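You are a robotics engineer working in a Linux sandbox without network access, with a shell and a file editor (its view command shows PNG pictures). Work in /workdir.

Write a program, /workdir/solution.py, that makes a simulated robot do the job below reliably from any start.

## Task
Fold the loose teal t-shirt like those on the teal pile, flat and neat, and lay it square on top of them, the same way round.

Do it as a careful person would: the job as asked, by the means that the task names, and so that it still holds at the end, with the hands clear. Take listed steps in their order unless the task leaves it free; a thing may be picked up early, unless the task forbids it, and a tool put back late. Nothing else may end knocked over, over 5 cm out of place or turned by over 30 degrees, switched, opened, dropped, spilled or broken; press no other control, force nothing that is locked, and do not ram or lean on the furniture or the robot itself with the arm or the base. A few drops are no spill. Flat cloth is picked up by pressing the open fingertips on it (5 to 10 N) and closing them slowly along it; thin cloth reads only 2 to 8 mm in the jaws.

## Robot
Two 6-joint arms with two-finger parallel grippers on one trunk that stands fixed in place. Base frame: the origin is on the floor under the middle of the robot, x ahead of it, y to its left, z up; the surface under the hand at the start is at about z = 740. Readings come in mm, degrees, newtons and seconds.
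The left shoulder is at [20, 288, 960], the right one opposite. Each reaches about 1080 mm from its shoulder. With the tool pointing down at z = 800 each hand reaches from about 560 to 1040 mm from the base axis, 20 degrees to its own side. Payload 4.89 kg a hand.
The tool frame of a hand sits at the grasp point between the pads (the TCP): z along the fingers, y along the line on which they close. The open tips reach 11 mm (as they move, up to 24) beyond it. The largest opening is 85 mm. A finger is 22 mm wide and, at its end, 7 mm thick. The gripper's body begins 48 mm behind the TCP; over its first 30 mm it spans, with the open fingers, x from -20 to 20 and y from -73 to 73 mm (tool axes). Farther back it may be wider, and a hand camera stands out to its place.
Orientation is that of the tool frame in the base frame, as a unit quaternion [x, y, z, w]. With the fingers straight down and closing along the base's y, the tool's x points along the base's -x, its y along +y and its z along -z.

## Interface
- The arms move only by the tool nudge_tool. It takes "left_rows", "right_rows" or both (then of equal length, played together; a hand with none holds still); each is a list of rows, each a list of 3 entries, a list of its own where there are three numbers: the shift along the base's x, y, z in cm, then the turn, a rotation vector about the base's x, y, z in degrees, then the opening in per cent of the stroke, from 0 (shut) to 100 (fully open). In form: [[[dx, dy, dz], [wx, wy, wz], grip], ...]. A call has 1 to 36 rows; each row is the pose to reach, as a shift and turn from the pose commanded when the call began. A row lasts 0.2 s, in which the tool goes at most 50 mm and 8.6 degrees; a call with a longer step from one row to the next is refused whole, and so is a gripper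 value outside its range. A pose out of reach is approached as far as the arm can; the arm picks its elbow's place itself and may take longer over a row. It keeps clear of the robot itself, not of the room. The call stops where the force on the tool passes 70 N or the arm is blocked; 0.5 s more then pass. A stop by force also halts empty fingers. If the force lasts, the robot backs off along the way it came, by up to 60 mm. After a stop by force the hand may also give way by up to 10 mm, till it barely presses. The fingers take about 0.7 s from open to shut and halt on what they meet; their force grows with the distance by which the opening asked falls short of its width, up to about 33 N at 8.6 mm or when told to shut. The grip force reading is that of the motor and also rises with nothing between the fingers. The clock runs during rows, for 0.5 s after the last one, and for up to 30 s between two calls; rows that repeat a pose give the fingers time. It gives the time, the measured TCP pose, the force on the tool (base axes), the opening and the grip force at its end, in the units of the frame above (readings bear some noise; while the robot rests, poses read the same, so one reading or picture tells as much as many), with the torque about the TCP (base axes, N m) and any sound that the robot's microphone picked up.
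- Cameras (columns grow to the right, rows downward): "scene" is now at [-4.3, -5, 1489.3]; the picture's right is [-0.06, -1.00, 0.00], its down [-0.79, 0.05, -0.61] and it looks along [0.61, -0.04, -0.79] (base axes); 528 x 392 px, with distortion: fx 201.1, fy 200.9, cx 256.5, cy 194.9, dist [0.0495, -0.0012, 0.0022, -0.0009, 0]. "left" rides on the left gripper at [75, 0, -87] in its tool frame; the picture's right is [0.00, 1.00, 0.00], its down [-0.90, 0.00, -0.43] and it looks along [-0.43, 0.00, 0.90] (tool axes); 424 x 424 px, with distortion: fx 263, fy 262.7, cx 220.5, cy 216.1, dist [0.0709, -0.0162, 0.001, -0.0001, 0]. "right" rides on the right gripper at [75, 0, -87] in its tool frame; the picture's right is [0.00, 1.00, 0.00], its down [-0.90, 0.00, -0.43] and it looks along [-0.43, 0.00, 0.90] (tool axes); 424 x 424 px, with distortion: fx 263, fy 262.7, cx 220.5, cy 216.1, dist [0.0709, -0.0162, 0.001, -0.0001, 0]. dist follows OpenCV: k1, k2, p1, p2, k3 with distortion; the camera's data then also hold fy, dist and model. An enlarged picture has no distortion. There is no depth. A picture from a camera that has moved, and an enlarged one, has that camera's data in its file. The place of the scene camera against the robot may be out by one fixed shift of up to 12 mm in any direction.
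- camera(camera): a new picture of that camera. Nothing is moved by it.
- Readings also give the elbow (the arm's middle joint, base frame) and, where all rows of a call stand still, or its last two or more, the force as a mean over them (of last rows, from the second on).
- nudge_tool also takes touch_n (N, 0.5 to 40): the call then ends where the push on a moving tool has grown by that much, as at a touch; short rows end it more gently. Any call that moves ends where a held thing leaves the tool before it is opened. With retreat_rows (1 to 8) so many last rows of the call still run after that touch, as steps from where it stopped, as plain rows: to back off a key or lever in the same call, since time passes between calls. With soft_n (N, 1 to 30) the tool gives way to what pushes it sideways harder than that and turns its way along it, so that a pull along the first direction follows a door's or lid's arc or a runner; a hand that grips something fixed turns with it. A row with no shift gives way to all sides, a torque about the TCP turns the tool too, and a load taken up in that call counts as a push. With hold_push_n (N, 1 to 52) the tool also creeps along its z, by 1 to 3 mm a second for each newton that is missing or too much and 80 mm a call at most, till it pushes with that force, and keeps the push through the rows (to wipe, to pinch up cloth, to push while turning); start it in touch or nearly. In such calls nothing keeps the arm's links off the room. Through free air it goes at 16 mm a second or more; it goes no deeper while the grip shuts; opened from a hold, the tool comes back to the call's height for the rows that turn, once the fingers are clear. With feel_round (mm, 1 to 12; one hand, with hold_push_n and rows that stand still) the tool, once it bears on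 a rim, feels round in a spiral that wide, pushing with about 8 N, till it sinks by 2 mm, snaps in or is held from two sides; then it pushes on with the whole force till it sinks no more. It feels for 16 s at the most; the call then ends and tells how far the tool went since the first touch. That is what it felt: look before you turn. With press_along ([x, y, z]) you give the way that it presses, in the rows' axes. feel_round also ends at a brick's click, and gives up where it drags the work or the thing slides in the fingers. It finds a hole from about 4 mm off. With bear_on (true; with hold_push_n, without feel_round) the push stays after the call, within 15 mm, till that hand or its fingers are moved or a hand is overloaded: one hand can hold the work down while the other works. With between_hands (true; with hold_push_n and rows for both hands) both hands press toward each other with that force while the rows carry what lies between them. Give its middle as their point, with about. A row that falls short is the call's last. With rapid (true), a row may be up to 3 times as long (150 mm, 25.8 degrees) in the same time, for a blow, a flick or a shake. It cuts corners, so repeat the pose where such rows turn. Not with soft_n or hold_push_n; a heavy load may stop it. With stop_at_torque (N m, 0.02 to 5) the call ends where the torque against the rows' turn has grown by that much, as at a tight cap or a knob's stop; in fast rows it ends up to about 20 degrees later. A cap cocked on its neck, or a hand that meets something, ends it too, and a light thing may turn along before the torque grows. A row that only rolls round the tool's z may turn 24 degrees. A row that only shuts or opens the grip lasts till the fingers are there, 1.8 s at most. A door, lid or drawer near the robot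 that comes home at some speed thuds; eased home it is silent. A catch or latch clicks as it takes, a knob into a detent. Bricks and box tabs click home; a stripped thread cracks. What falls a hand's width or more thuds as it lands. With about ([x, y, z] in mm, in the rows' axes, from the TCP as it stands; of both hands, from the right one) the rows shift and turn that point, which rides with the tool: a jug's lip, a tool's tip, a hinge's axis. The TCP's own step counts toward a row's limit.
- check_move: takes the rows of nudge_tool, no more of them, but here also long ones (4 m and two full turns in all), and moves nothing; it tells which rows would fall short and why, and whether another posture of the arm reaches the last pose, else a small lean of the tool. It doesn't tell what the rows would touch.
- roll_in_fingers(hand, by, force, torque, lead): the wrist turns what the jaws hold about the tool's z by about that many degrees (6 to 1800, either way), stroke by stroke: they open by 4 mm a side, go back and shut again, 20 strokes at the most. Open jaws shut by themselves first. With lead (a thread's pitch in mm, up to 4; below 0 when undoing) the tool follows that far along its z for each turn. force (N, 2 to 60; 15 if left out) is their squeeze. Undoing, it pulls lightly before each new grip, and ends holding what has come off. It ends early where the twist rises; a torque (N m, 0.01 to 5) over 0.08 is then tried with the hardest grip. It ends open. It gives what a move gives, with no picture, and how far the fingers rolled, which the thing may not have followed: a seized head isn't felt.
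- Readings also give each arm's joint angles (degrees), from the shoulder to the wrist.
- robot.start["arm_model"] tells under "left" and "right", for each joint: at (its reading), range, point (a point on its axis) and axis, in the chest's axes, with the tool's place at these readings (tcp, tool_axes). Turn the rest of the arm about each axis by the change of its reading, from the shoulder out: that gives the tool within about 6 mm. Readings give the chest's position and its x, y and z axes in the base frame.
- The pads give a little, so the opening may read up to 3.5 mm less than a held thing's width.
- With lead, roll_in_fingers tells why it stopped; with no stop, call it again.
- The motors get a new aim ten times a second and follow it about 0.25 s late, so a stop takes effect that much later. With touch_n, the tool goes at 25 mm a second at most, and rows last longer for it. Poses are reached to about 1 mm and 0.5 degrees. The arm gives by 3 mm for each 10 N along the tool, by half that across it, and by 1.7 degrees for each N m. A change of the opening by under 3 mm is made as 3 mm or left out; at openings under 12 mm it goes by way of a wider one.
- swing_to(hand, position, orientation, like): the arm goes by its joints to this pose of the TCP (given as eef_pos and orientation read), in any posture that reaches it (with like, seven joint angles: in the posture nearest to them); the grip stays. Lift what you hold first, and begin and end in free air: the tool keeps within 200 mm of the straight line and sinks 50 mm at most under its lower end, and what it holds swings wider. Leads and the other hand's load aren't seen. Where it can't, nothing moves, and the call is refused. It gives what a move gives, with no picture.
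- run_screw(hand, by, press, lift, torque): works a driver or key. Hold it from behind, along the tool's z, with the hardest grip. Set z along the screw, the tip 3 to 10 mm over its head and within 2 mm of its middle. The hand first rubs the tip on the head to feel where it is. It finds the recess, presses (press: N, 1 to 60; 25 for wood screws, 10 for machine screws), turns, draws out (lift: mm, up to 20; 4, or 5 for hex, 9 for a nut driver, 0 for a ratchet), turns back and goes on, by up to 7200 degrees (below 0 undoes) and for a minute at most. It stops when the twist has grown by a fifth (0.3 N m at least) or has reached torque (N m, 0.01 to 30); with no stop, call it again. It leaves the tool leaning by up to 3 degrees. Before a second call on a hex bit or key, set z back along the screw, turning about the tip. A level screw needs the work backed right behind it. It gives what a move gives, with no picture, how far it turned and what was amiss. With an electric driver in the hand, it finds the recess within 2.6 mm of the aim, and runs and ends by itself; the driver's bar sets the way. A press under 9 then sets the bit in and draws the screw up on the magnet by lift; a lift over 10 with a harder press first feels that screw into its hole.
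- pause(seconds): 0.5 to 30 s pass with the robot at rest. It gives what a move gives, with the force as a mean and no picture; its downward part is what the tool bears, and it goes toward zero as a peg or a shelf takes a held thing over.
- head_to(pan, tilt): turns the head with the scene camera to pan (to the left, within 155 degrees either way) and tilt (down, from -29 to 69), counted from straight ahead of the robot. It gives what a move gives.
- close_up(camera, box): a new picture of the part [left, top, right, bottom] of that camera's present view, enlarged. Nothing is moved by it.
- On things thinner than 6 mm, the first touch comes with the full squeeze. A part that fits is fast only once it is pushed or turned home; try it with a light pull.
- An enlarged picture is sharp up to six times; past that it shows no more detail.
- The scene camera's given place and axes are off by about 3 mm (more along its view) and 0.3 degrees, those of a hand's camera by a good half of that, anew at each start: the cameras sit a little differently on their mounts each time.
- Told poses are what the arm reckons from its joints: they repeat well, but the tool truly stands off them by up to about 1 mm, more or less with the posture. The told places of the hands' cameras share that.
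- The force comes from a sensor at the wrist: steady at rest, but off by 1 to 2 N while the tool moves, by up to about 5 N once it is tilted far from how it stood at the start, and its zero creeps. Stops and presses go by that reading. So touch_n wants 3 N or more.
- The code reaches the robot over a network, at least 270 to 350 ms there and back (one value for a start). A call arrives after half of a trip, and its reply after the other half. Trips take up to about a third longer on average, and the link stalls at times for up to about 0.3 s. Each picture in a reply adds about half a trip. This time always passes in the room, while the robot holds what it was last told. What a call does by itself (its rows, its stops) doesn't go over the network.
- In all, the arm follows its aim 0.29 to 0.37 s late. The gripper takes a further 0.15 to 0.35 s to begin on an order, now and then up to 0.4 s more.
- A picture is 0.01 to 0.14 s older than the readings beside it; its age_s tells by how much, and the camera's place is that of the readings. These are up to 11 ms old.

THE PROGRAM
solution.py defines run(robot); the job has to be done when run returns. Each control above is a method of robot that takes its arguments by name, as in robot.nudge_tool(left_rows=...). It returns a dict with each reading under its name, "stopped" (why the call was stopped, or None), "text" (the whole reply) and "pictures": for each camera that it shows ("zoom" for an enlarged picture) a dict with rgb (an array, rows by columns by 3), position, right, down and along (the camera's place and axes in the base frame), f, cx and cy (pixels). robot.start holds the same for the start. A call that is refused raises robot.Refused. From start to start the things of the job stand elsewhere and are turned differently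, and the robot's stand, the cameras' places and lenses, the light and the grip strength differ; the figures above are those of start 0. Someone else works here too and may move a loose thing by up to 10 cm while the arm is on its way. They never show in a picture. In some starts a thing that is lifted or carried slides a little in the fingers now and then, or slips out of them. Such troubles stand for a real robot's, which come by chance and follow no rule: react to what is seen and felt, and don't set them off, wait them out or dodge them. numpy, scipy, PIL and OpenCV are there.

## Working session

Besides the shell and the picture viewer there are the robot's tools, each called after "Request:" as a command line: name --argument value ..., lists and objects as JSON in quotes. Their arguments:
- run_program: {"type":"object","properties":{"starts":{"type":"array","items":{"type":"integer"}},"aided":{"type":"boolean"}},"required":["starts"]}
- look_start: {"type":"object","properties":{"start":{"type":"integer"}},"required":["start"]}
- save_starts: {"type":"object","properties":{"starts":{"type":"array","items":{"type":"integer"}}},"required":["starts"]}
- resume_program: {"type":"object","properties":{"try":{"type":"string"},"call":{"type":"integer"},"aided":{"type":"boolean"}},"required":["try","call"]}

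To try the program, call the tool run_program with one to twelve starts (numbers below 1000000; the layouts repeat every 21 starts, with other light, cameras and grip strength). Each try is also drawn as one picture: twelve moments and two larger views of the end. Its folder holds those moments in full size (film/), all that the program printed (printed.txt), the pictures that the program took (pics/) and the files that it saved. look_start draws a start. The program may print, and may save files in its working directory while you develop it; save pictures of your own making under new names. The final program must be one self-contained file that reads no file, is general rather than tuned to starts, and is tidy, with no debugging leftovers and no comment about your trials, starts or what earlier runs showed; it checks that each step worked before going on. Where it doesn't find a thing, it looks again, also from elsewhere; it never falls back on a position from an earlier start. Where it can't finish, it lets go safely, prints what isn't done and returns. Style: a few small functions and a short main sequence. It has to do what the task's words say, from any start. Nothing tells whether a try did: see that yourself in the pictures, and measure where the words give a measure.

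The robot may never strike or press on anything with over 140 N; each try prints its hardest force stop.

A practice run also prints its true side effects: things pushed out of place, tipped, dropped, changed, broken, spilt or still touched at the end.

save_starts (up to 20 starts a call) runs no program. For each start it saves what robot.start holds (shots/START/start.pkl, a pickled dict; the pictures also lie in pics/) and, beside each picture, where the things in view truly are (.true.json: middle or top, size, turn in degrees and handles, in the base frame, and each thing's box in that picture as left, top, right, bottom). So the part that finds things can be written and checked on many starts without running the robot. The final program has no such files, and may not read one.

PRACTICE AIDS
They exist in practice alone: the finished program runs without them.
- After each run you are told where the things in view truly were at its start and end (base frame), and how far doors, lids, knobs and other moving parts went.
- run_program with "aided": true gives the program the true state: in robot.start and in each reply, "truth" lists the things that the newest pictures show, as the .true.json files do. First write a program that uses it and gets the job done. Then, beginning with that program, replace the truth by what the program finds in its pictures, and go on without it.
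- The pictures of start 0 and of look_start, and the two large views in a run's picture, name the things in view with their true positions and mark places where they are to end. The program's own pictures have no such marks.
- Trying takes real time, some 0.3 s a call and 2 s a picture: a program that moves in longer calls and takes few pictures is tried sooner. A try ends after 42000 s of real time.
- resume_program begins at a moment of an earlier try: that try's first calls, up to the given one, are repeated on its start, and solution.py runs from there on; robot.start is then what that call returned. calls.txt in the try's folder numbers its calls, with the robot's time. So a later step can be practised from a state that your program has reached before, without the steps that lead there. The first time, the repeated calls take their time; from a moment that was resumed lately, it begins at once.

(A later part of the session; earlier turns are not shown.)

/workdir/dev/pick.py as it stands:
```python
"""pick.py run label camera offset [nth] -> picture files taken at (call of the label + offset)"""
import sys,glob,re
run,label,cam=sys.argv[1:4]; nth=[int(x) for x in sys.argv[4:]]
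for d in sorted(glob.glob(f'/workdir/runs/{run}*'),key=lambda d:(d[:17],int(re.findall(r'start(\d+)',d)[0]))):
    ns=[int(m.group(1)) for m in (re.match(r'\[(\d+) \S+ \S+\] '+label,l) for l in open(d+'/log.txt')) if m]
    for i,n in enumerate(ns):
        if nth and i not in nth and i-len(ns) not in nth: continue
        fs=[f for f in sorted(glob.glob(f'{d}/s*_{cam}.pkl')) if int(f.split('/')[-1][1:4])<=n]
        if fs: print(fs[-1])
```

```bash
cd /workdir; sed -n 830,1130p dev/core.py
```

```text
        ends[hand] = rig.fitted(hand, wanted, ends.get(OTHER[hand]), GRIP_DEPTH)
        pulled[hand] = start + 0.8 * pull
        middles[hand] = (start + pull + ends[hand]) / 2 + pose((0, 0), 0.55 * line.local(start[:2])[0])
    try:
        rig.move(raised(starts, 12), raised(pulled, 20 + drag / 2), middles, raised(ends, 15), ends, speed=170)
    except Slip:
        rig.holding.clear()
        halfway = {hand: (starts[hand] + rig.poses[hand]) / 2 for hand in SIDE}
        rig.move(raised(halfway, np.linalg.norm((halfway["left"] - starts["left"])[:2]) / 2), raised(starts, 6), speed=170)
        return False
    trace("flap", shoot=["scene"], rig=rig, truth=True)
    return True


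def fit_sides(plan, frame, far_side):
    """The frame of a shirt that has its near side folded in and its far side this wide, and the area (cm2) amiss."""
    far = np.sign(frame.axes[1, 0])
    outline = np.c_[OUTLINE[:, 0], far * np.clip(OUTLINE[:, 1], -FOLD - 2, far_side)]
    edge = plan.edge()
    if far_side > HALF_BODY:
        edge = edge[far * frame.local(edge)[:, 1] > -90]
    frame = plan.fit(outline, frame, edge=edge)
    misfit = plan.misfit(frame.world(outline), 20)
    trace("one side" if far_side > HALF_BODY else "both sides", frame, misfit, plan=plan, outline=frame.world(outline), truth=True)
    return frame, misfit.sum()


def fold_far_side(rig, plan, frame):
    """Fold the far side in, parallel to the near edge."""
    far = np.sign(frame.axes[1, 0])
    edge = frame.local(plan.edge()) * [1, far]
    cuff, corner = edge[(edge @ unit(92)).argmax()], edge[(edge @ unit(45)).argmax()]
    points = by_side(frame, np.array([cuff + [0, -24], corner + [-14, -16]]) * [1, far])
    alongs = np.linspace(100, LENGTH - 60, 8)
    slope, near = np.polyfit(alongs - LENGTH / 2, [(far * sides_at(plan, frame, along)).min() for along in alongs], 1)
    across, slant = np.clip(near + 2 * FOLD + 2, FOLD - 14, FOLD + 14), np.clip(np.degrees(slope), -2.5, 2.5)
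    trace("near edge", near, np.degrees(slope))
    pinch_places(rig, {hand: frame.world(p) for hand, p in points.items()}, yaw=frame.angle, opening=40, slack=90)
    line = Frame(frame.world([LENGTH / 2, far * across]), frame.angle + far * (90 + slant))
    turn_over(rig, line, short=24, height=25)


def fold_in_half(rig, plan, frame):
    """Carry the strip's right end over to the left; gives the fold's frame, pointing to the open end, or None."""
    collar_right = frame.axes[0, 1] > 0 and MODE in "EA"
    line = Frame(frame.world([LINE, 0]), frame.angle + 180 * collar_right)
    trace("strip", np.array([sides_at(plan, frame, a) for a in range(80, 700, 100)]).T.round().tolist())
    end = np.mean([ends_of_line(plan, line, across)[1] for across in (-105, 105)]) - 22
    corners = line.world([[end, across] for across in sides_at(plan, line, end - 30) + [30, -30]])
    places = min((dict(zip(SIDE, order)) for order in (corners, corners[::-1])),
                 key=lambda places: max(np.linalg.norm(p - way * line.axes[0] - shoulder(hand)[:2])
                                        for hand, p in places.items() for way in (0, 2 * end - 100)))
    pinch_places(rig, places, 2.5, yaw=line.angle + 90, opening=54, surface=TABLE_Z + 4, slack=90, toe=-6 * line.axes[0])
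    drag = max(0, line.origin[1] + end - {"E": min(rig.table.left + 50, 550), "A": 310}.get(MODE, 9999))
    trace("half", line, end, drag)
    if turn_over(rig, line, short=45, height=32, skew=BIAS / 190 * np.sign(line.axes[1, 0]), drag=drag):
        return Frame(line.world([drag, 0]), line.angle + 180)
    return None


def fold_up(rig, frame, pile):
    """Look at the laid-out shirt and make the fold that is due, till it is a packet; gives its fold's frame."""
    for _ in range(7):
        plan = look_at_shirt(rig, frame, pile)
        strip, amiss = fit_sides(plan, frame, FOLD + 2)
        if amiss < 35:
            frame, fold = strip, fold_in_half(rig, plan, strip)
            if fold:
                return fold, wrap(frame.angle)
            continue
        frame, amiss = fit_sides(plan, frame, CUFF[1])
        face_up = (plan.spots("orange", 0.42) & plan.cloth).sum() * CELL ** 2 > 300
        if amiss > 100:
            break
        if face_up or amiss > 50:
            holds = take_fold_line(rig, plan, frame, np.sign(frame.axes[1, 0]))
            frame = lay_out(rig, holds, free_middle(rig.table, pile))
        else:
            fold_far_side(rig, plan, frame)
    raise Trouble("the shirt would not lie flat")


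# ---------------------------------------------------------------- stacking

def parked(hand):
    return {hand: pose((450, 400 * SIDE[hand]), 1150, opening=STROKE)}


def look_at_pile(rig, near, first=(), z=PILE_Z):
    for shift in ([-20, 0], [-80, 50], [40, 50]):
        sights = look(rig, {"right": near + shift}, first=first)
        pile, first = find_pile(Plan(sights, rig.table, z), near), ()
        if pile:
            return pile
    raise Trouble("the pile is not in sight")


def push_path(table, pile, axis, distance):
    """The right hand's poses for sliding the pile along one of its axes with the open fingers, or None."""
    way = pile.angle + 90 * axis + 180 * (distance < 0)
    face, travel = pile.origin - unit(way) * PILE_SIZE[axis] / 2, abs(distance)
    for gap, tilt, yaw in product((34, 18), range(8, -41, -4), sorted((wrap(way), wrap(way + 180)), key=abs)):
        size = 11 * abs(unit(tilt)).sum()
        stops = (-gap, 120), (-gap, 50), (-gap, 5), (travel, 5), (travel - 30, 5), (travel - 30, 120)
        path = np.array([pose(face + unit(way) * (along - size), TABLE_Z + size + height, tilt * unit(way), yaw, STROKE)
                         for along, height in stops])
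        if allowed("right", path, table).all():
            return [{"right": p} for p in path]
    return None


def slide_pile(rig, pile, goal, axes, z=PILE_Z):
    """Slide the pile to a goal, along one of its axes at a time; gives where it is then."""
    for axis in axes + axes:
        pile = Frame(pile.origin, goal.angle)
        distance = pile.local(goal.origin)[axis]
        path = abs(distance) > 20 and push_path(rig.table, pile, axis, distance)
        if path:
            trace("push", axis, distance)
            rig.move({**path[0], **parked("left")}, path[1])
            rig.feel(path[2], 12)
            if rig.poses["right"][2] > path[2]["right"][2] + 12:
                pile = look_at_pile(rig, pile.origin, path[:1], z)
                continue
            rig.move(path[3], speed=110)
            pile = look_at_pile(rig, pile.origin + distance * pile.axes[axis], path[4:], z)
    if np.linalg.norm(pile.origin - goal.origin) > 35:
        raise Trouble("the pile could not be slid into place")


def fold_holds(rig, frame, span, z, tilts=None, twists=None, back=0):
    """Poses that hold the fold with its middle at a frame's origin and the print facing along the frame."""
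    poses = {}
    for hand, side in SIDE.items():
        xy = frame.world([0, side * span / 2])
        heading = bearing(xy - shoulder(hand)[:2]) + 12 * side
        yaw = np.clip(frame.angle + (twists[hand] if twists else twist(hand)), heading - 160, heading + 160)
        lean = (tilts[hand] if tilts else 0) * frame.axes[1] - back * frame.axes[0]
        poses[hand] = rig.fitted(hand, pose(xy, z, lean, yaw), poses.get(OTHER[hand]), GRIP_DEPTH)
    return poses


def twist(hand):
    return -90 * SIDE[hand] if MODE in "EA" else -90


def laying_frames(pile):
    """Where the fold is held as the collar touches the pile, and where it is let go."""
    return [Frame(pile.world([along, 0]), pile.angle) for along in ((184, -158) if MODE in "EC" else (-178, 122))]


def can_lay(rig, pile):
    try:
        for frame, z in zip(laying_frames(pile), (CARRY_Z, RELEASE_Z)):
            poses = fold_holds(rig, frame, 2 * HOLD, z)
        if MODE in "AB" and poses["left"][3:5] @ pile.axes[0] > 25:
            return False
    except Trouble:
        return False
    return True


def working_place(rig, pile, fold):
    """The nearest place at which both hands reach the whole pile and from which it can be slid back."""
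    shifts = [(a, b) for a in (0, *range(30, 271, 15)) for b in (0, *range(30, 421, 15))]
    for nearer, left in sorted(shifts, key=lambda shift: sum(shift) + 70 * np.count_nonzero(shift)):
        corner, goal = (Frame(pile.world([along, left]), pile.angle) for along in (0, -nearer))
        outline = goal.world(FOLDED)
        pushes = [(pile, 1, left), (corner, 0, -nearer), (goal, 0, nearer), (corner, 1, -left)]
        if (outline[:, 0].min() > rig.table.near - 30 and (not left or fold.local(outline)[:, 0].max() < -45)
                and can_lay(rig, Frame(goal.origin + [15, -20], goal.angle))
                and all(push_path(rig.table, *push) for push in pushes if push[2])):
            return goal
    raise Trouble("the pile is out of both hands' reach")


def take_packet(rig, fold, facing, pile):
    """Look at the folded shirt and pinch its fold, leaning the tools as they will lean over the pile."""
    eye = "left" if MODE in "EA" else "right"
    sights = look(rig, {eye: fold.world([100 if MODE in "EC" else 240, 0])}, 1150, [parked(OTHER[eye])])
    plan = Plan(sights, rig.table, TABLE_Z + 10).leave_out(pile.world(FOLDED), 12)
    outline, edge = box(0, 320, 2 * FOLD + 16), plan.edge()
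    fold = plan.fit(outline, fold, (60, 40, 25))
    fold = plan.fit(outline, fold, (25, 15, 10, 8), edge[fold.local(edge)[:, 0] < 220])
    trace("packet", fold, plan.misfit(fold.world(outline), 45), np.array([ends_of_line(plan, fold, a) for a in (-100, 0, 100)]).T.round().tolist(),
          np.array([sides_at(plan, fold, a) for a in (30, 130, 230)]).T.round().tolist(), plan=plan, outline=fold.world(outline), truth=True)
    if plan.misfit(fold.world(outline), 45).sum() > 40:
        raise Trouble("the shirt did not fold neatly")
    way = 1 if MODE in "EC" else -1
    middle = np.mean([sides_at(plan, fold, along) for along in ((40, 80) if way > 0 else (240, 270))])
    places = [fold.world([ends_of_line(plan, fold, across)[int(way < 0)] + way * DEPTH, across]) for across in (middle - HOLD, middle + HOLD)]
    places.sort(key=lambda place: -place @ unit(facing + 90))
    places[1] += DEEPER * fold.axes[0]
    top = fold_holds(rig, laying_frames(pile)[0], 2 * HOLD, CARRY_Z)
    pinch_places(rig, dict(zip(SIDE, places)), 3.0, opening={"left": 2 * DEPTH + (24 if way > 0 else 10), "right": 2 * DEPTH + DEEPER + (24 if way > 0 else 10)},
                 surface=TABLE_Z + 4 + max(2, TOE / 2), slack=20, flips=(0,), toe=way * TOE * fold.axes[0],
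                 yaw={hand: facing + twist(hand) for hand, side in SIDE.items()},
                 tilt={hand: np.clip(-side * top[hand][3:5] @ pile.axes[1], 0, 36) for hand, side in SIDE.items()})


def lay_on_pile(rig, facing, pile):
    """Lift the shirt by its pinched fold, bring it over the pile's collar end and lay it down toward the robot."""
    points = np.array([grip_point(rig.poses[hand])[:2] for hand in SIDE])
    start, span = Frame(points.mean(0), facing), np.linalg.norm(points[0] - points[1]) + 3
    twists = {hand: rig.poses[hand][5] - facing for hand in SIDE}
    tilts = {hand: rig.poses[hand][3:5] @ start.axes[1] for hand in SIDE}

    def between(first, last, share, z, back=0):
        frame = Frame(first.origin + (last.origin - first.origin) * share, first.angle + (last.angle - first.angle) * share)
        return fold_holds(rig, frame, span, z, tilts, twists, back)

    top, end = laying_frames(pile)
    rig.move(raised(rig.poses, 30), *[between(start, top, share, CARRY_Z) for share in np.linspace(0, 1, 6)], speed=190, rest=3)
    seen = find_prints(Plan([rig.picture("right")], rig.table, PILE_Z))
    trace("over", [(pile.local(p.origin), wrap(p.angle - pile.angle)) for p in seen], shoot=["scene"], rig=rig, truth=True)
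    rig.move(between(top, end, 0, CARRY_Z - 20), between(top, end, 0.5, (CARRY_Z + RELEASE_Z) / 2 - 5, 15 * (MODE == "B")),
             between(top, end, 1, RELEASE_Z, 30 * (MODE == "B")), speed=160)
    trace("down", truth=True)
    if MODE == "B":
        let_go(rig, SIDE, 30)
        rig.move(raised(between(top, end, 1.22, RELEASE_Z, 10), 0, 30), speed=100)
        return raised(rig.poses, 70)
    if MODE == "A":
        return let_go(rig, SIDE, 40)
    return let_go(rig, SIDE)


def look_at_stack(rig, pile, first):
    """How the shirt lies on the pile: the frame that its print gives, and the area (cm2) that sticks out."""
    sights = look(rig, {"right": pile.origin - [20, 0]}, first=[*first, parked("left")])
    plan = Plan(sights, rig.table, PILE_Z + 16)
    prints = find_prints(plan)
    outline = pile.world(box(-183, 177, PILE_SIZE[1]))
    outside = plan.misfit(outline, 12)[0]
    trace("stacked", [(pile.local(p.origin), wrap(p.angle - pile.angle)) for p in prints], outside,
          plan=plan, outline=outline, truth=True, shoot=["scene"], rig=rig)
    return (prints[0] if prints else None), outside


CARRY_Z, RELEASE_Z = PILE_Z + FOLDED_LENGTH + 5, PILE_Z + 26
MODE, LINE, BIAS, HOLD, DEPTH, TOE, DEEPER, PAT = "E", 400, 12, 85, 16, 6, 0, False


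def fold_shirt(rig, hand, sights, pile):
    """Open the loose shirt out and fold it on the table; gives its fold's frame and the bearing from collar to hem."""
    middle = free_middle(rig.table, pile)
    rig.note(rig.robot.head_to(pan=float(bearing([700, middle / 2])), tilt=38))
    take_tip(rig, hand, sights, pile)
    hem_hand = hold_diagonally(rig, hand, middle)
    holds = take_shoulder(rig, hem_hand, pile)
    fold, facing = fold_up(rig, lay_out(rig, holds, middle), pile)
    rig.move(let_go(rig, SIDE), {**parked("left"), "right": viewpoint("right", pile.origin - [20, 0])})
    return fold, facing


def put_down(rig, pile):
    """Lower what the hands hold onto the free part of the table, let it go and draw the hands back."""
    held, rig.holding = rig.holding, set()
    x, y = front_line(rig.table) + 250, free_middle(rig.table, pile)
    over = {hand: pose((x, y + 130 * SIDE[hand] * (len(held) - 1)), 1200) for hand in held}
    lift = {hand: rig.shifted(hand, (0, 0, max(0, 1000 - rig.poses[hand][2]))) for hand in SIDE}
    if held:
        with suppress(Trouble, rig.robot.Refused):
            rig.move(lift, {**parked("left"), **parked("right"), **over}, raised(over, -380))
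    rig.move(let_go(rig, SIDE, STROKE))
    rig.move({hand: rig.shifted(hand, (0, 0, max(0, 950 - rig.poses[hand][2]))) for hand in SIDE}, {**parked("left"), **parked("right")})


def run(robot):
    rig = Rig(robot)
    rig.table = find_table(Sight(robot.start["pictures"]["scene"], rig.poses))
    for hand in ("left", "right") * 2:
        sights, home = survey(rig)
        try:
            fold, facing = fold_shirt(rig, hand, sights, home)
            break
        except Trouble as trouble:
            trace("TROUBLE", trouble)
            print("Starting over:", trouble)
            put_down(rig, home)
    pile = home = look_at_pile(rig, home.origin)
    goal = working_place(rig, home, fold)
    trace("goal", home, home.local(goal.origin))
    if np.linalg.norm(goal.origin - home.origin) > 1:
        slide_pile(rig, home, goal, (1, 0))
        pile = look_at_pile(rig, goal.origin)
    take_packet(rig, fold, facing, pile)
    shirt, outside = look_at_stack(rig, pile, [lay_on_pile(rig, facing, pile)])
    if PAT:
        for along, across in PAT:
            spot = {"right": rig.fitted("right", pose(pile.world([along, across]), PILE_Z + 24, yaw=pile.angle, opening=70))}
            rig.move(raised(spot, 50), spot, spot, spot, raised(spot, 50), speed=120)
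        look_at_stack(rig, pile, [])
    if np.linalg.norm(goal.origin - home.origin) > 1:
        slide_pile(rig, pile, home, (0, 1), PILE_Z + 12)
        look_at_stack(rig, home, [])
```

```bash
cd /workdir; cat dev/mock.py; cat dev/m.sh; cat dev/meas.py
```

```text
"""kinematic mock with crude synthetic pictures; the scene is chosen by the calling function"""
import inspect as insp, sys, os, pickle, json, numpy as np, cv2
import core, devrun
from core import *
TAB={0:(185,450),1:(380,270),2:(280,565),3:(290,520),4:(232,462),5:(236,472),6:(195,515),7:(228,420),8:(470,475),9:(485,360),10:(335,305),11:(183,382),12:(232,412),13:(425,522),14:(432,225),15:(230,530),16:(432,503),17:(280,160),18:(230,612),19:(280,573)}
def pile_of(s):
    if s==14: return Frame(np.array([788.,-701]),-13.5)
    x=[x for x in json.load(open(f'/workdir/shots/{s}/pics/000_scene.true.json'))['things'] if 'folded' in x['name']][0]
    return Frame(np.array(x['centre'][:2]),x['yaw']+90)
def table_of(s): n,l=TAB[s]; return Table(n,n+722,l-1210,l)
def why(h,P,table):
    reached,middles,radii=arm_shape(h,P); x,y,z=np.moveaxis(middles,-1,0); out=[]
    over=(x+radii>table.near)&(radii>22)&(radii<60)
    if not reached.all(): out.append('reach'+str(P[~reached][0].round().astype(int).tolist()))
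    g=least_gap(middles[:,:12],radii[:12],middles[:,32:],radii[32:]).min()
    if g<=25: out.append(f'self{g:.0f}')
    if (over&(z-radii<TABLE_Z+18)).any(): out.append('table')
    if (over&(y+radii>table.left+110)&(z-radii<np.where(x>table.near+380,1060,810))).any(): out.append('toy')
    if (y-radii<table.right+7).any(): out.append(f'wall{(y-radii).min()-table.right:.0f}')
    if (x+radii>table.far-10).any(): out.append(f'far{table.far-(x+radii).max():.0f}')
    if ((np.hypot(x+30,y)<radii+110)|((x-radii<205)&(z-radii<790))).any(): out.append('body')
    return '('+','.join(out)+')'
class Mock:
    class Refused(Exception): pass
    def __init__(m,s,face):
        m.start=pickle.load(open(f'/workdir/shots/{s}/start.pkl','rb')); m.r={k:v for k,v in m.start.items() if k!='pictures'}
        m.pile=pile_of(s); m.face=face; m.hem=('left','right')[face]; m.r['stopped']=None; m.gap=(999,''); m.table=table_of(s); m.bad=set(); m.strip=False; m.r['text']='clock'
        t=json.load(open(f'/workdir/shots/{s}/pics/000_scene.true.json'))['things'][0]; m.centre=np.array(t['centre'][:2]); m.h1=np.array(t['own_corners'][0][:2])
        m.heap=np.array(json.load(open(f'/workdir/shots/{s}/pics/000_scene.true.json'))['things'][0]['corners'])[:,:2]
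    def head_to(m,**k): m.r['clock']+=2; return dict(m.r)
    def pause(m,seconds): m.r['clock']+=seconds+.8; return dict(m.r)
    def nudge_tool(m,**k):
        for h in SIDE:
            rows=k.get(h+'_rows')
            if not rows: continue
            assert len(rows)<=36
            P=np.array([[0,0,0]]+[r[0] for r in rows])*10; R=Rotation.from_rotvec([[0,0,0]]+[r[1] for r in rows],degrees=True)
            f=3 if k.get('rapid') else 1
            assert np.linalg.norm(np.diff(P,axis=0),axis=1).max()<=50*f and np.degrees((R[1:]*R[:-1].inv()).magnitude()).max()<=8.6*f,'row too long'
            if k.get('touch_n')==3.5: P*=.5
            m.r[h+'_eef_pos']=list(m.r[h+'_eef_pos']+P[-1]); m.r[h+'_orientation']=list((R[-1]*Rotation.from_quat(m.r[h+'_orientation'])).as_quat())
            m.r[h+'_gripper_width']=round(max(4.2,rows[-1][2]*.85),1); n=len(rows)
        m.r['clock']+=n*.2+.9
        st={f.function:f.frame.f_locals for f in insp.stack(0)}; who=[f for f in st if f not in('nudge_tool','call','play','send','feel','<genexpr>','move','look','pinch','pinch_places','shut','let_go')][0]
        B={h:np.array([r.get(h,st['send']['self'].poses[h]) for r in st['send']['rows']]) for h in SIDE}
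        g=least_gap(*arm_shape('left',B['left'])[1:],*arm_shape('right',B['right'])[1:]).min(); m.gap=min(m.gap,(round(g),who))
        for h in SIDE:
            if h+'_rows' in k and not allowed(h,B[h],m.table._replace(far=m.table.far+5,right=m.table.right-5)).all(): m.bad.add(h[0]+':'+who+why(h,B[h],m.table))
        m.strip|=who=='turn_over'
        if who=='slide_pile' and 'move' in st and st['move']['speed']==110:
            L=st['slide_pile']; m.pile=Frame(m.pile.origin+L['distance']*m.pile.axes[L['axis']],m.pile.angle); print('push',L['axis'],round(L['distance']),end=' ')
        return dict(m.r)
    def camera(m,camera):
        m.r['clock']+=.7
        p=dict(m.start['pictures'][camera])
        if camera!='scene':
            R=Rotation.from_quat(m.r[camera+'_orientation']); p['position']=m.r[camera+'_eef_pos']+R.apply([75,0,-87])
            p['right'],p['down'],p['along']=R.apply([[0,1,0],[-.902,0,-.432],[-.432,0,.902]])
        else:
            a=np.radians(36); p['right'],p['down'],p['along']=np.array([[0,-1,0],[-np.sin(a),0,-np.cos(a)],[np.cos(a),0,-np.sin(a)]])
        im=np.zeros_like(p['rgb']); im[:]=(120,88,60)
        def poly(P,z=None,c=(35,75,80)):
            P=np.array(P,float)
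            if z is not None: P=np.c_[P,np.full(len(P),z)]
            P=np.vstack([np.linspace(a,b,30) for a,b in zip(P,np.roll(P,-1,0))]); P=P[(P-p['position'])@p['along']>30]
            if len(P)>2: cv2.fillPoly(im,[np.int32(np.stack(project(p,P),-1))],c)
        def packet(fr,z):
            poly(fr.world(FOLDED),z); poly(fr.world(box(-85,30,185)),z,(220,215,190)); poly(fr.world(box(-50,20,150)),z,(200,100,40))
        packet(m.pile,PILE_Z)
        st={f.function:f.frame.f_locals for f in insp.stack()}
        pos={h:np.array(m.r[h+'_eef_pos']) for h in SIDE}
        if 'take_lowest' in st:
            t=pos[st['take_lowest']['holder']]
            for a in range(0,180,20):
                u=np.r_[unit(a),0]*70; poly([t,t+u-[0,0,600],t-[0,0,700],t-u-[0,0,600]])
        elif 'hem_hand_of' in st:
            a,b=pos[m.hem],pos[OTHER[m.hem]]
            poly([a+(b-a)*f-[0,0,d] for f,d in [(0,0),(.33,320),(.28,350),(.33,490),(.75,390),(.9,280),(1,0)]])
        elif 'take_shoulder' in st:
            L=st['take_shoulder']; sd=L['side']; c=np.array([L['x']-15,L['y']-190*sd]); f=Frame(Frame(c,138*sd).world(-CUFF*[1,-sd]),138*sd); poly(f.world(OUTLINE),744)
        elif 'look_at_shirt' in st and m.strip:
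            poly(st['look_at_shirt']['frame'].world(np.clip(OUTLINE,[0,-128],[999,128])),745)
        elif 'look_at_shirt' in st:
            f=st['look_at_shirt']['frame']; far=np.sign(f.axes[1,0])
            poly(f.world(np.c_[OUTLINE[:,0],far*np.maximum(OUTLINE[:,1],-128)]),745)
            if m.face: poly(f.world(box(150,220,150)),745,(200,100,40))
            m.face^=camera=='right'
        elif 'take_packet' in st: poly(st['take_packet']['fold'].world(box(0,345,270)),750)
        elif 'look_at_pile' in st or 'look_at_stack' in st: pass
        else:
            poly(m.centre+np.array([unit(a)*105 for a in range(0,360,20)]),748); u=m.h1-m.centre; poly([m.h1,m.centre+u[::-1]*[.4,-.4],m.centre-u[::-1]*[.4,-.4]],748)
        p['rgb']=im
        return {'pictures':{camera:p}}
    def extra(m,st,poly,packet): return False
if __name__=='__main__':
    for k in ('HOLD','SLACK','PAT','END_INSET'):
        if k in os.environ: setattr(core,k,eval(os.environ[k]))
    for s in (map(int,sys.argv[1:]) if sys.argv[1:] else range(20)):
        for face in eval(os.environ.get('FACES','[0]')):
            os.environ.get('V') and __import__('variants').use(s); out=f'/tmp/mock/{s}_{face}'; os.makedirs(out,exist_ok=True); m=Mock(s,face)
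            spy=devrun.hook(m,out,quiet=True); print(s,face,end=' '); devrun.guarded(spy,core.run); print(round(spy.clock),m.gap,*[b for b in m.bad if '()' not in b])
(python mock.py 0 1 2 3 4 5 6 7 8 9 > /tmp/m1.txt 2>&1 &  python mock.py 10 11 12 13 14 15 16 17 18 19 > /tmp/m2.txt 2>&1; wait); cat /tmp/m1.txt /tmp/m2.txt
"""meas.py run [nth]: stacked shirt in the pile's frame (picture + numbers)"""
import sys,re,glob,pickle,subprocess,numpy as np,cv2,core,geo,devrun
from core import *
run=sys.argv[1]; nth=sys.argv[2:] or ['0']; ims=[]
for f in subprocess.run(['python','pick.py',run,'stacked','right',*nth],capture_output=True,text=True).stdout.split():
    p,poses,tab,truth=pickle.load(open(f,'rb')); d=f.rsplit('/',1)[0]; n=int(f.split('/')[-1][1:4])
    tp=[t for t in truth or [] if 'folded' in t['name'] and t['centre'][2]>760]
    if tp: pile=Frame(np.array(tp[0]['centre'][:2]),tp[0]['yaw']+90)
    else:
        l=[l for l in open(d+'/log.txt') if re.match(r'\[\d+ .*\] pile',l) and int(l[1:].split()[0])<=n][-1]
        m=re.findall(r'Frame\(\[(.*?)\],(.*?)\)',l)[-1]; pile=Frame(np.array(m[0].split(),float),float(m[1]))
    s=Sight(p,poses); plan=Plan([s],tab,783); E=pile.local(plan.places(plan.cloth&plan.inside(pile.world(FOLDED),120)))
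    sides=[(round(E[abs(E[:,0]-a)<5,1].min()),round(E[abs(E[:,0]-a)<5,1].max())) for a in (-150,-50,50,110)]
    pr=find_prints(Plan([s],tab,797))
    print(d[-8:],'along',E[:,0].min().round(),E[:,0].max().round(),'across',E[:,1].min().round(),E[:,1].max().round(),'size',np.ptp(E,axis=0).round(),sides,[(pile.local(q.origin).round().tolist(),round(wrap(q.angle-pile.angle),1)) for q in pr])
    A,B=np.meshgrid(np.arange(230,-230,-1.),np.arange(195,-195,-1.),indexing='ij'); P=np.dstack([pile.world(np.dstack([A,B])),0*A+785])
    im=np.uint8(255*(cv2.remap(p['rgb'],*project(p,P),cv2.INTER_CUBIC)/255)**.7); px=lambda a,b:(int(195-b),int(230-a))
    cv2.rectangle(im,px(175,142),px(-184,-142),(255,255,0),1)
    for t in truth or []:
        if 'loose' in t['name']:
            L=lambda q:np.c_[pile.local(np.array(q)[:,:2]),np.array(q)[:,2]].round().astype(int).tolist()
            print('    corners',L(t['corners']),'own',L(t['own_corners']+[t['neck']]),'top',t['top_z'])
            for c in L(t['own_corners']+[t['neck']]): cv2.circle(im,px(*c[:2]),3,(255,0,255),-1)
            for c in L(t['corners']): cv2.circle(im,px(*c[:2]),3,(0,255,0),-1)
    cv2.putText(im,d[-8:],(3,455),0,.5,(255,0,0)); ims.append(im)
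c=4 if len(ims)>10 else 5
ims+=[ims[0]*0]*(-len(ims)%c); geo.save('/tmp/a.png',np.vstack([np.hstack(ims[i:i+c]) for i in range(0,len(ims),c)]))
```

```bash
cd /workdir/dev; python meas.py 010 2>&1 | grep -v corners; ls ../runs | tail -14; cat ../runs/010_start198/log.txt | grep -v '  \. ' | cut -c1-260 | tail -50
```

```text
start189 along -187.0 163.0 across -159.0 154.0 size [349. 314.] [(-153, 136), (-157, 147), (-159, 153), (-157, 138)] [([-23.0, -1.0], 5.9)]
start191 along -186.0 169.0 across -173.0 152.0 size [355. 324.] [(-142, 136), (-153, 143), (-169, 150), (-172, 146)] [([-30.0, -9.0], 1.9)]
start192 along -206.0 163.0 across -173.0 156.0 size [369. 329.] [(-136, 152), (-154, 149), (-168, 151), (-173, 147)] [([-22.0, -13.0], -2.1)]
start193 along -196.0 174.0 across -140.0 259.0 size [371. 399.] [(-137, 217), (-136, 259), (-138, 253), (-138, 221)] [([2.0, -9.0], 8.9)]
start194 along -182.0 195.0 across -146.0 142.0 size [377. 289.] [(-135, 129), (-143, 131), (-146, 133), (-144, 135)] [([25.0, -24.0], 5.4)]
start196 along -183.0 211.0 across -137.0 139.0 size [393. 275.] [(-134, 137), (-133, 134), (-136, 135), (-137, 136)] [([-1.0, -0.0], 10.7)]
start198 along -198.0 162.0 across -143.0 141.0 size [360. 285.] [(-136, 135), (-135, 139), (-138, 140), (-143, 138)] [([-31.0, -9.0], 3.9)]
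start200 along -182.0 199.0 across -158.0 138.0 size [381. 296.] [(-130, 135), (-151, 131), (-139, 137), (-136, 138)] [([51.0, -5.0], 9.7)]
start201 along -202.0 160.0 across -159.0 143.0 size [363. 302.] [(-134, 136), (-152, 140), (-156, 142), (-138, 140)] [([-24.0, -11.0], 5.1)]
start202 along -203.0 163.0 across -162.0 141.0 size [366. 303.] [(-142, 140), (-152, 131), (-157, 134), (-161, 133)] [([-41.0, -21.0], 1.5)]
start204 along -185.0 167.0 across -164.0 153.0 size [351. 317.] [(-140, 146), (-153, 148), (-156, 151), (-164, 137)] [([-20.0, -9.0], 6.4)]
start208 along -199.0 163.0 across -163.0 141.0 size [362. 304.] [(-141, 136), (-152, 132), (-161, 134), (-148, 132)] [([-11.0, 1.0], 7.5)]
009_start187
009_start188
010_start189
010_start191
010_start192
010_start193
010_start194
010_start196
010_start198
010_start200
010_start201
010_start202
010_start204
010_start208
[32 76s 3736]     T {'centre': [681, 18, 745], 'corners': [[526, 379, 749], [513, -276, 754], [985, -180, 741], [879, 360, 742]], 'top_z': 773.0, 'own_corners': [[603, 386, 749], [867, 357, 742], [985, -180, 741], [698, -106, 748]], 'lies_open': 0.73, 'neck': 
[32 76s 3736] one side Frame([ 618. -326.],87.7) [0. 0.]
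[32 76s 3736]     T {'centre': [681, 18, 745], 'corners': [[526, 379, 749], [513, -276, 754], [985, -180, 741], [879, 360, 742]], 'top_z': 773.0, 'own_corners': [[603, 386, 749], [867, 357, 742], [985, -180, 741], [698, -106, 748]], 'lies_open': 0.73, 'neck': 
[32 76s 3736] near edge -123.29 -0.38
[36 92s 4648] flap
[36 92s 4648]     T {'centre': [632, 19, 748], 'corners': [[511, -265, 748], [738, -294, 742], [778, 360, 752], [533, 375, 748]], 'top_z': 788.0, 'own_corners': [[614, 380, 746], [720, 361, 755], [560, -159, 755], [686, -91, 754]], 'lies_open': 0.48, 'neck': [
[40 99s 4822] both sides Frame([ 621. -328.],87.4) [0. 0.]
[40 99s 4822]     T {'centre': [632, 20, 747], 'corners': [[511, -265, 748], [738, -294, 742], [780, 359, 751], [533, 375, 748]], 'top_z': 772.0, 'own_corners': [[614, 380, 746], [693, 364, 758], [563, -154, 761], [688, -92, 753]], 'lies_open': 0.48, 'neck': [
[40 99s 4822] strip [[-126.0, -129.0, -127.0, -120.0, -126.0, -128.0, -127.0], [117.0, 124.0, 129.0, 128.0, 127.0, 127.0, 119.0]]
[42 111s 5229] half Frame([639.  71.],267.4) 334.56 0
[44 117s 5632] flap
[44 117s 5632]     T {'centre': [635, 225, 754], 'corners': [[492, 99, 763], [746, 61, 762], [777, 360, 752], [528, 380, 741]], 'top_z': 790.0, 'own_corners': [[615, 385, 745], [690, 366, 757], [689, 209, 758], [688, 211, 765]], 'lies_open': 0.23, 'neck': [656
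[48 127s 5863] pile Frame([ 811. -471.],-5.0) Frame([ 811. -471.],-4.9) 0.87
[48 127s 5864] goal Frame([ 811. -471.],-5.0) [-135.  165.]
[48 127s 5864] push 1 165.00
[53 143s 5902] pile Frame([ 821. -306.],-3.1) Frame([ 821. -307.],-2.4) 0.87
[53 143s 5902] push 0 -130.90
[58 157s 5937] pile Frame([ 687. -288.],-5.0) Frame([ 687. -288.],-5.7) 0.87
[60 159s 5942] pile Frame([ 687. -288.],-5.0) Frame([ 687. -288.],-5.4) 0.87
[62 164s 5952] packet Frame([615.  78.],442.2) [0. 0.] [[0.0, -3.0, 4.0], [335.0, 298.0, 309.0]] [[-132.0, -126.0, -125.0], [129.0, 130.0, 128.0]]
[62 164s 5952]     T {'centre': [635, 225, 754], 'corners': [[492, 99, 763], [746, 61, 761], [768, 379, 785], [528, 380, 742]], 'top_z': 800.0, 'own_corners': [[614, 385, 742], [688, 367, 753], [690, 208, 757], [689, 211, 765]], 'lies_open': 0.24, 'neck': [652
[67 185s 7275] over [(array([ 4.4, -2.4]), 0.08295142108912046)]
[67 185s 7275]     T {'centre': [878, -312, 1014], 'corners': [[830, -423, 1106], [919, -424, 868], [948, -217, 892], [865, -181, 1137]], 'top_z': 1170.0, 'own_corners': [[849, -283, 843], [859, -334, 854], [860, -350, 946], [883, -349, 995]], 'lies_open': 0.0
[68 191s 7580] down
[68 191s 7580]     T {'centre': [647, -290, 792], 'corners': [[500, -395, 800], [796, -440, 803], [829, -181, 789], [528, -154, 798]], 'top_z': 831.0, 'own_corners': [[815, -277, 784], [789, -329, 789], [711, -339, 789], [673, -334, 797]], 'lies_open': 0.24, '
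[72 199s 7728] stacked [(array([-29.6, -10.3]), 4.199257482586091)] 0.06
[72 199s 7728]     T {'centre': [646, -289, 791], 'corners': [[483, -399, 802], [797, -441, 801], [829, -181, 789], [515, -149, 796]], 'top_z': 824.0, 'own_corners': [[816, -277, 784], [789, -329, 789], [711, -339, 789], [674, -334, 798]], 'lies_open': 0.26, '
[72 199s 7728] push 0 139.64
[77 213s 7830] pile Frame([ 792. -308.],-0.6) Frame([ 810. -301.],-6.0) 0.88
[77 213s 7830] push 1 -160.31
[78 217s 7837] END Traceback (most recent call last):
  File "/workdir/dev/devrun.py", line 56, in guarded
    try: f(spy); spy.say('END ok')
         ~^^^^^
  File "/workdir/dev/core.py", line 1124, in run
    slide_pile(rig, pile, home, (0, 1), PILE_Z + 12)
    ~~~~~~~~~~^^^^^^^^^^^^^^^^^^^^^^^^^^^^^^^^^^^^^^
  File "/workdir/dev/core.py", line 950, in slide_pile
    rig.feel(path[2], 12)
    ~~~~~~~~^^^^^^^^^^^^^
  File "/workdir/dev/core.py", line 285, in feel
    self.send(self.plan([leg], 25)[:36], list(leg), touch_n=force)
    ~~~~~~~~~^^^^^^^^^^^^^^^^^^^^^^^^^^^^^^^^^^^^^^^^^^^^^^^^^^^^^
  File "/workdir/dev/core.py", line 253, in send
    reply = self.robot.nudge_tool(**options)
  File "/workdir/dev/devrun.py", line 11, in call
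    if s.clock>s.cap: raise SystemError('time cap')
                      ^^^^^^^^^^^^^^^^^^^^^^^^^^^^^
SystemError: time cap
```

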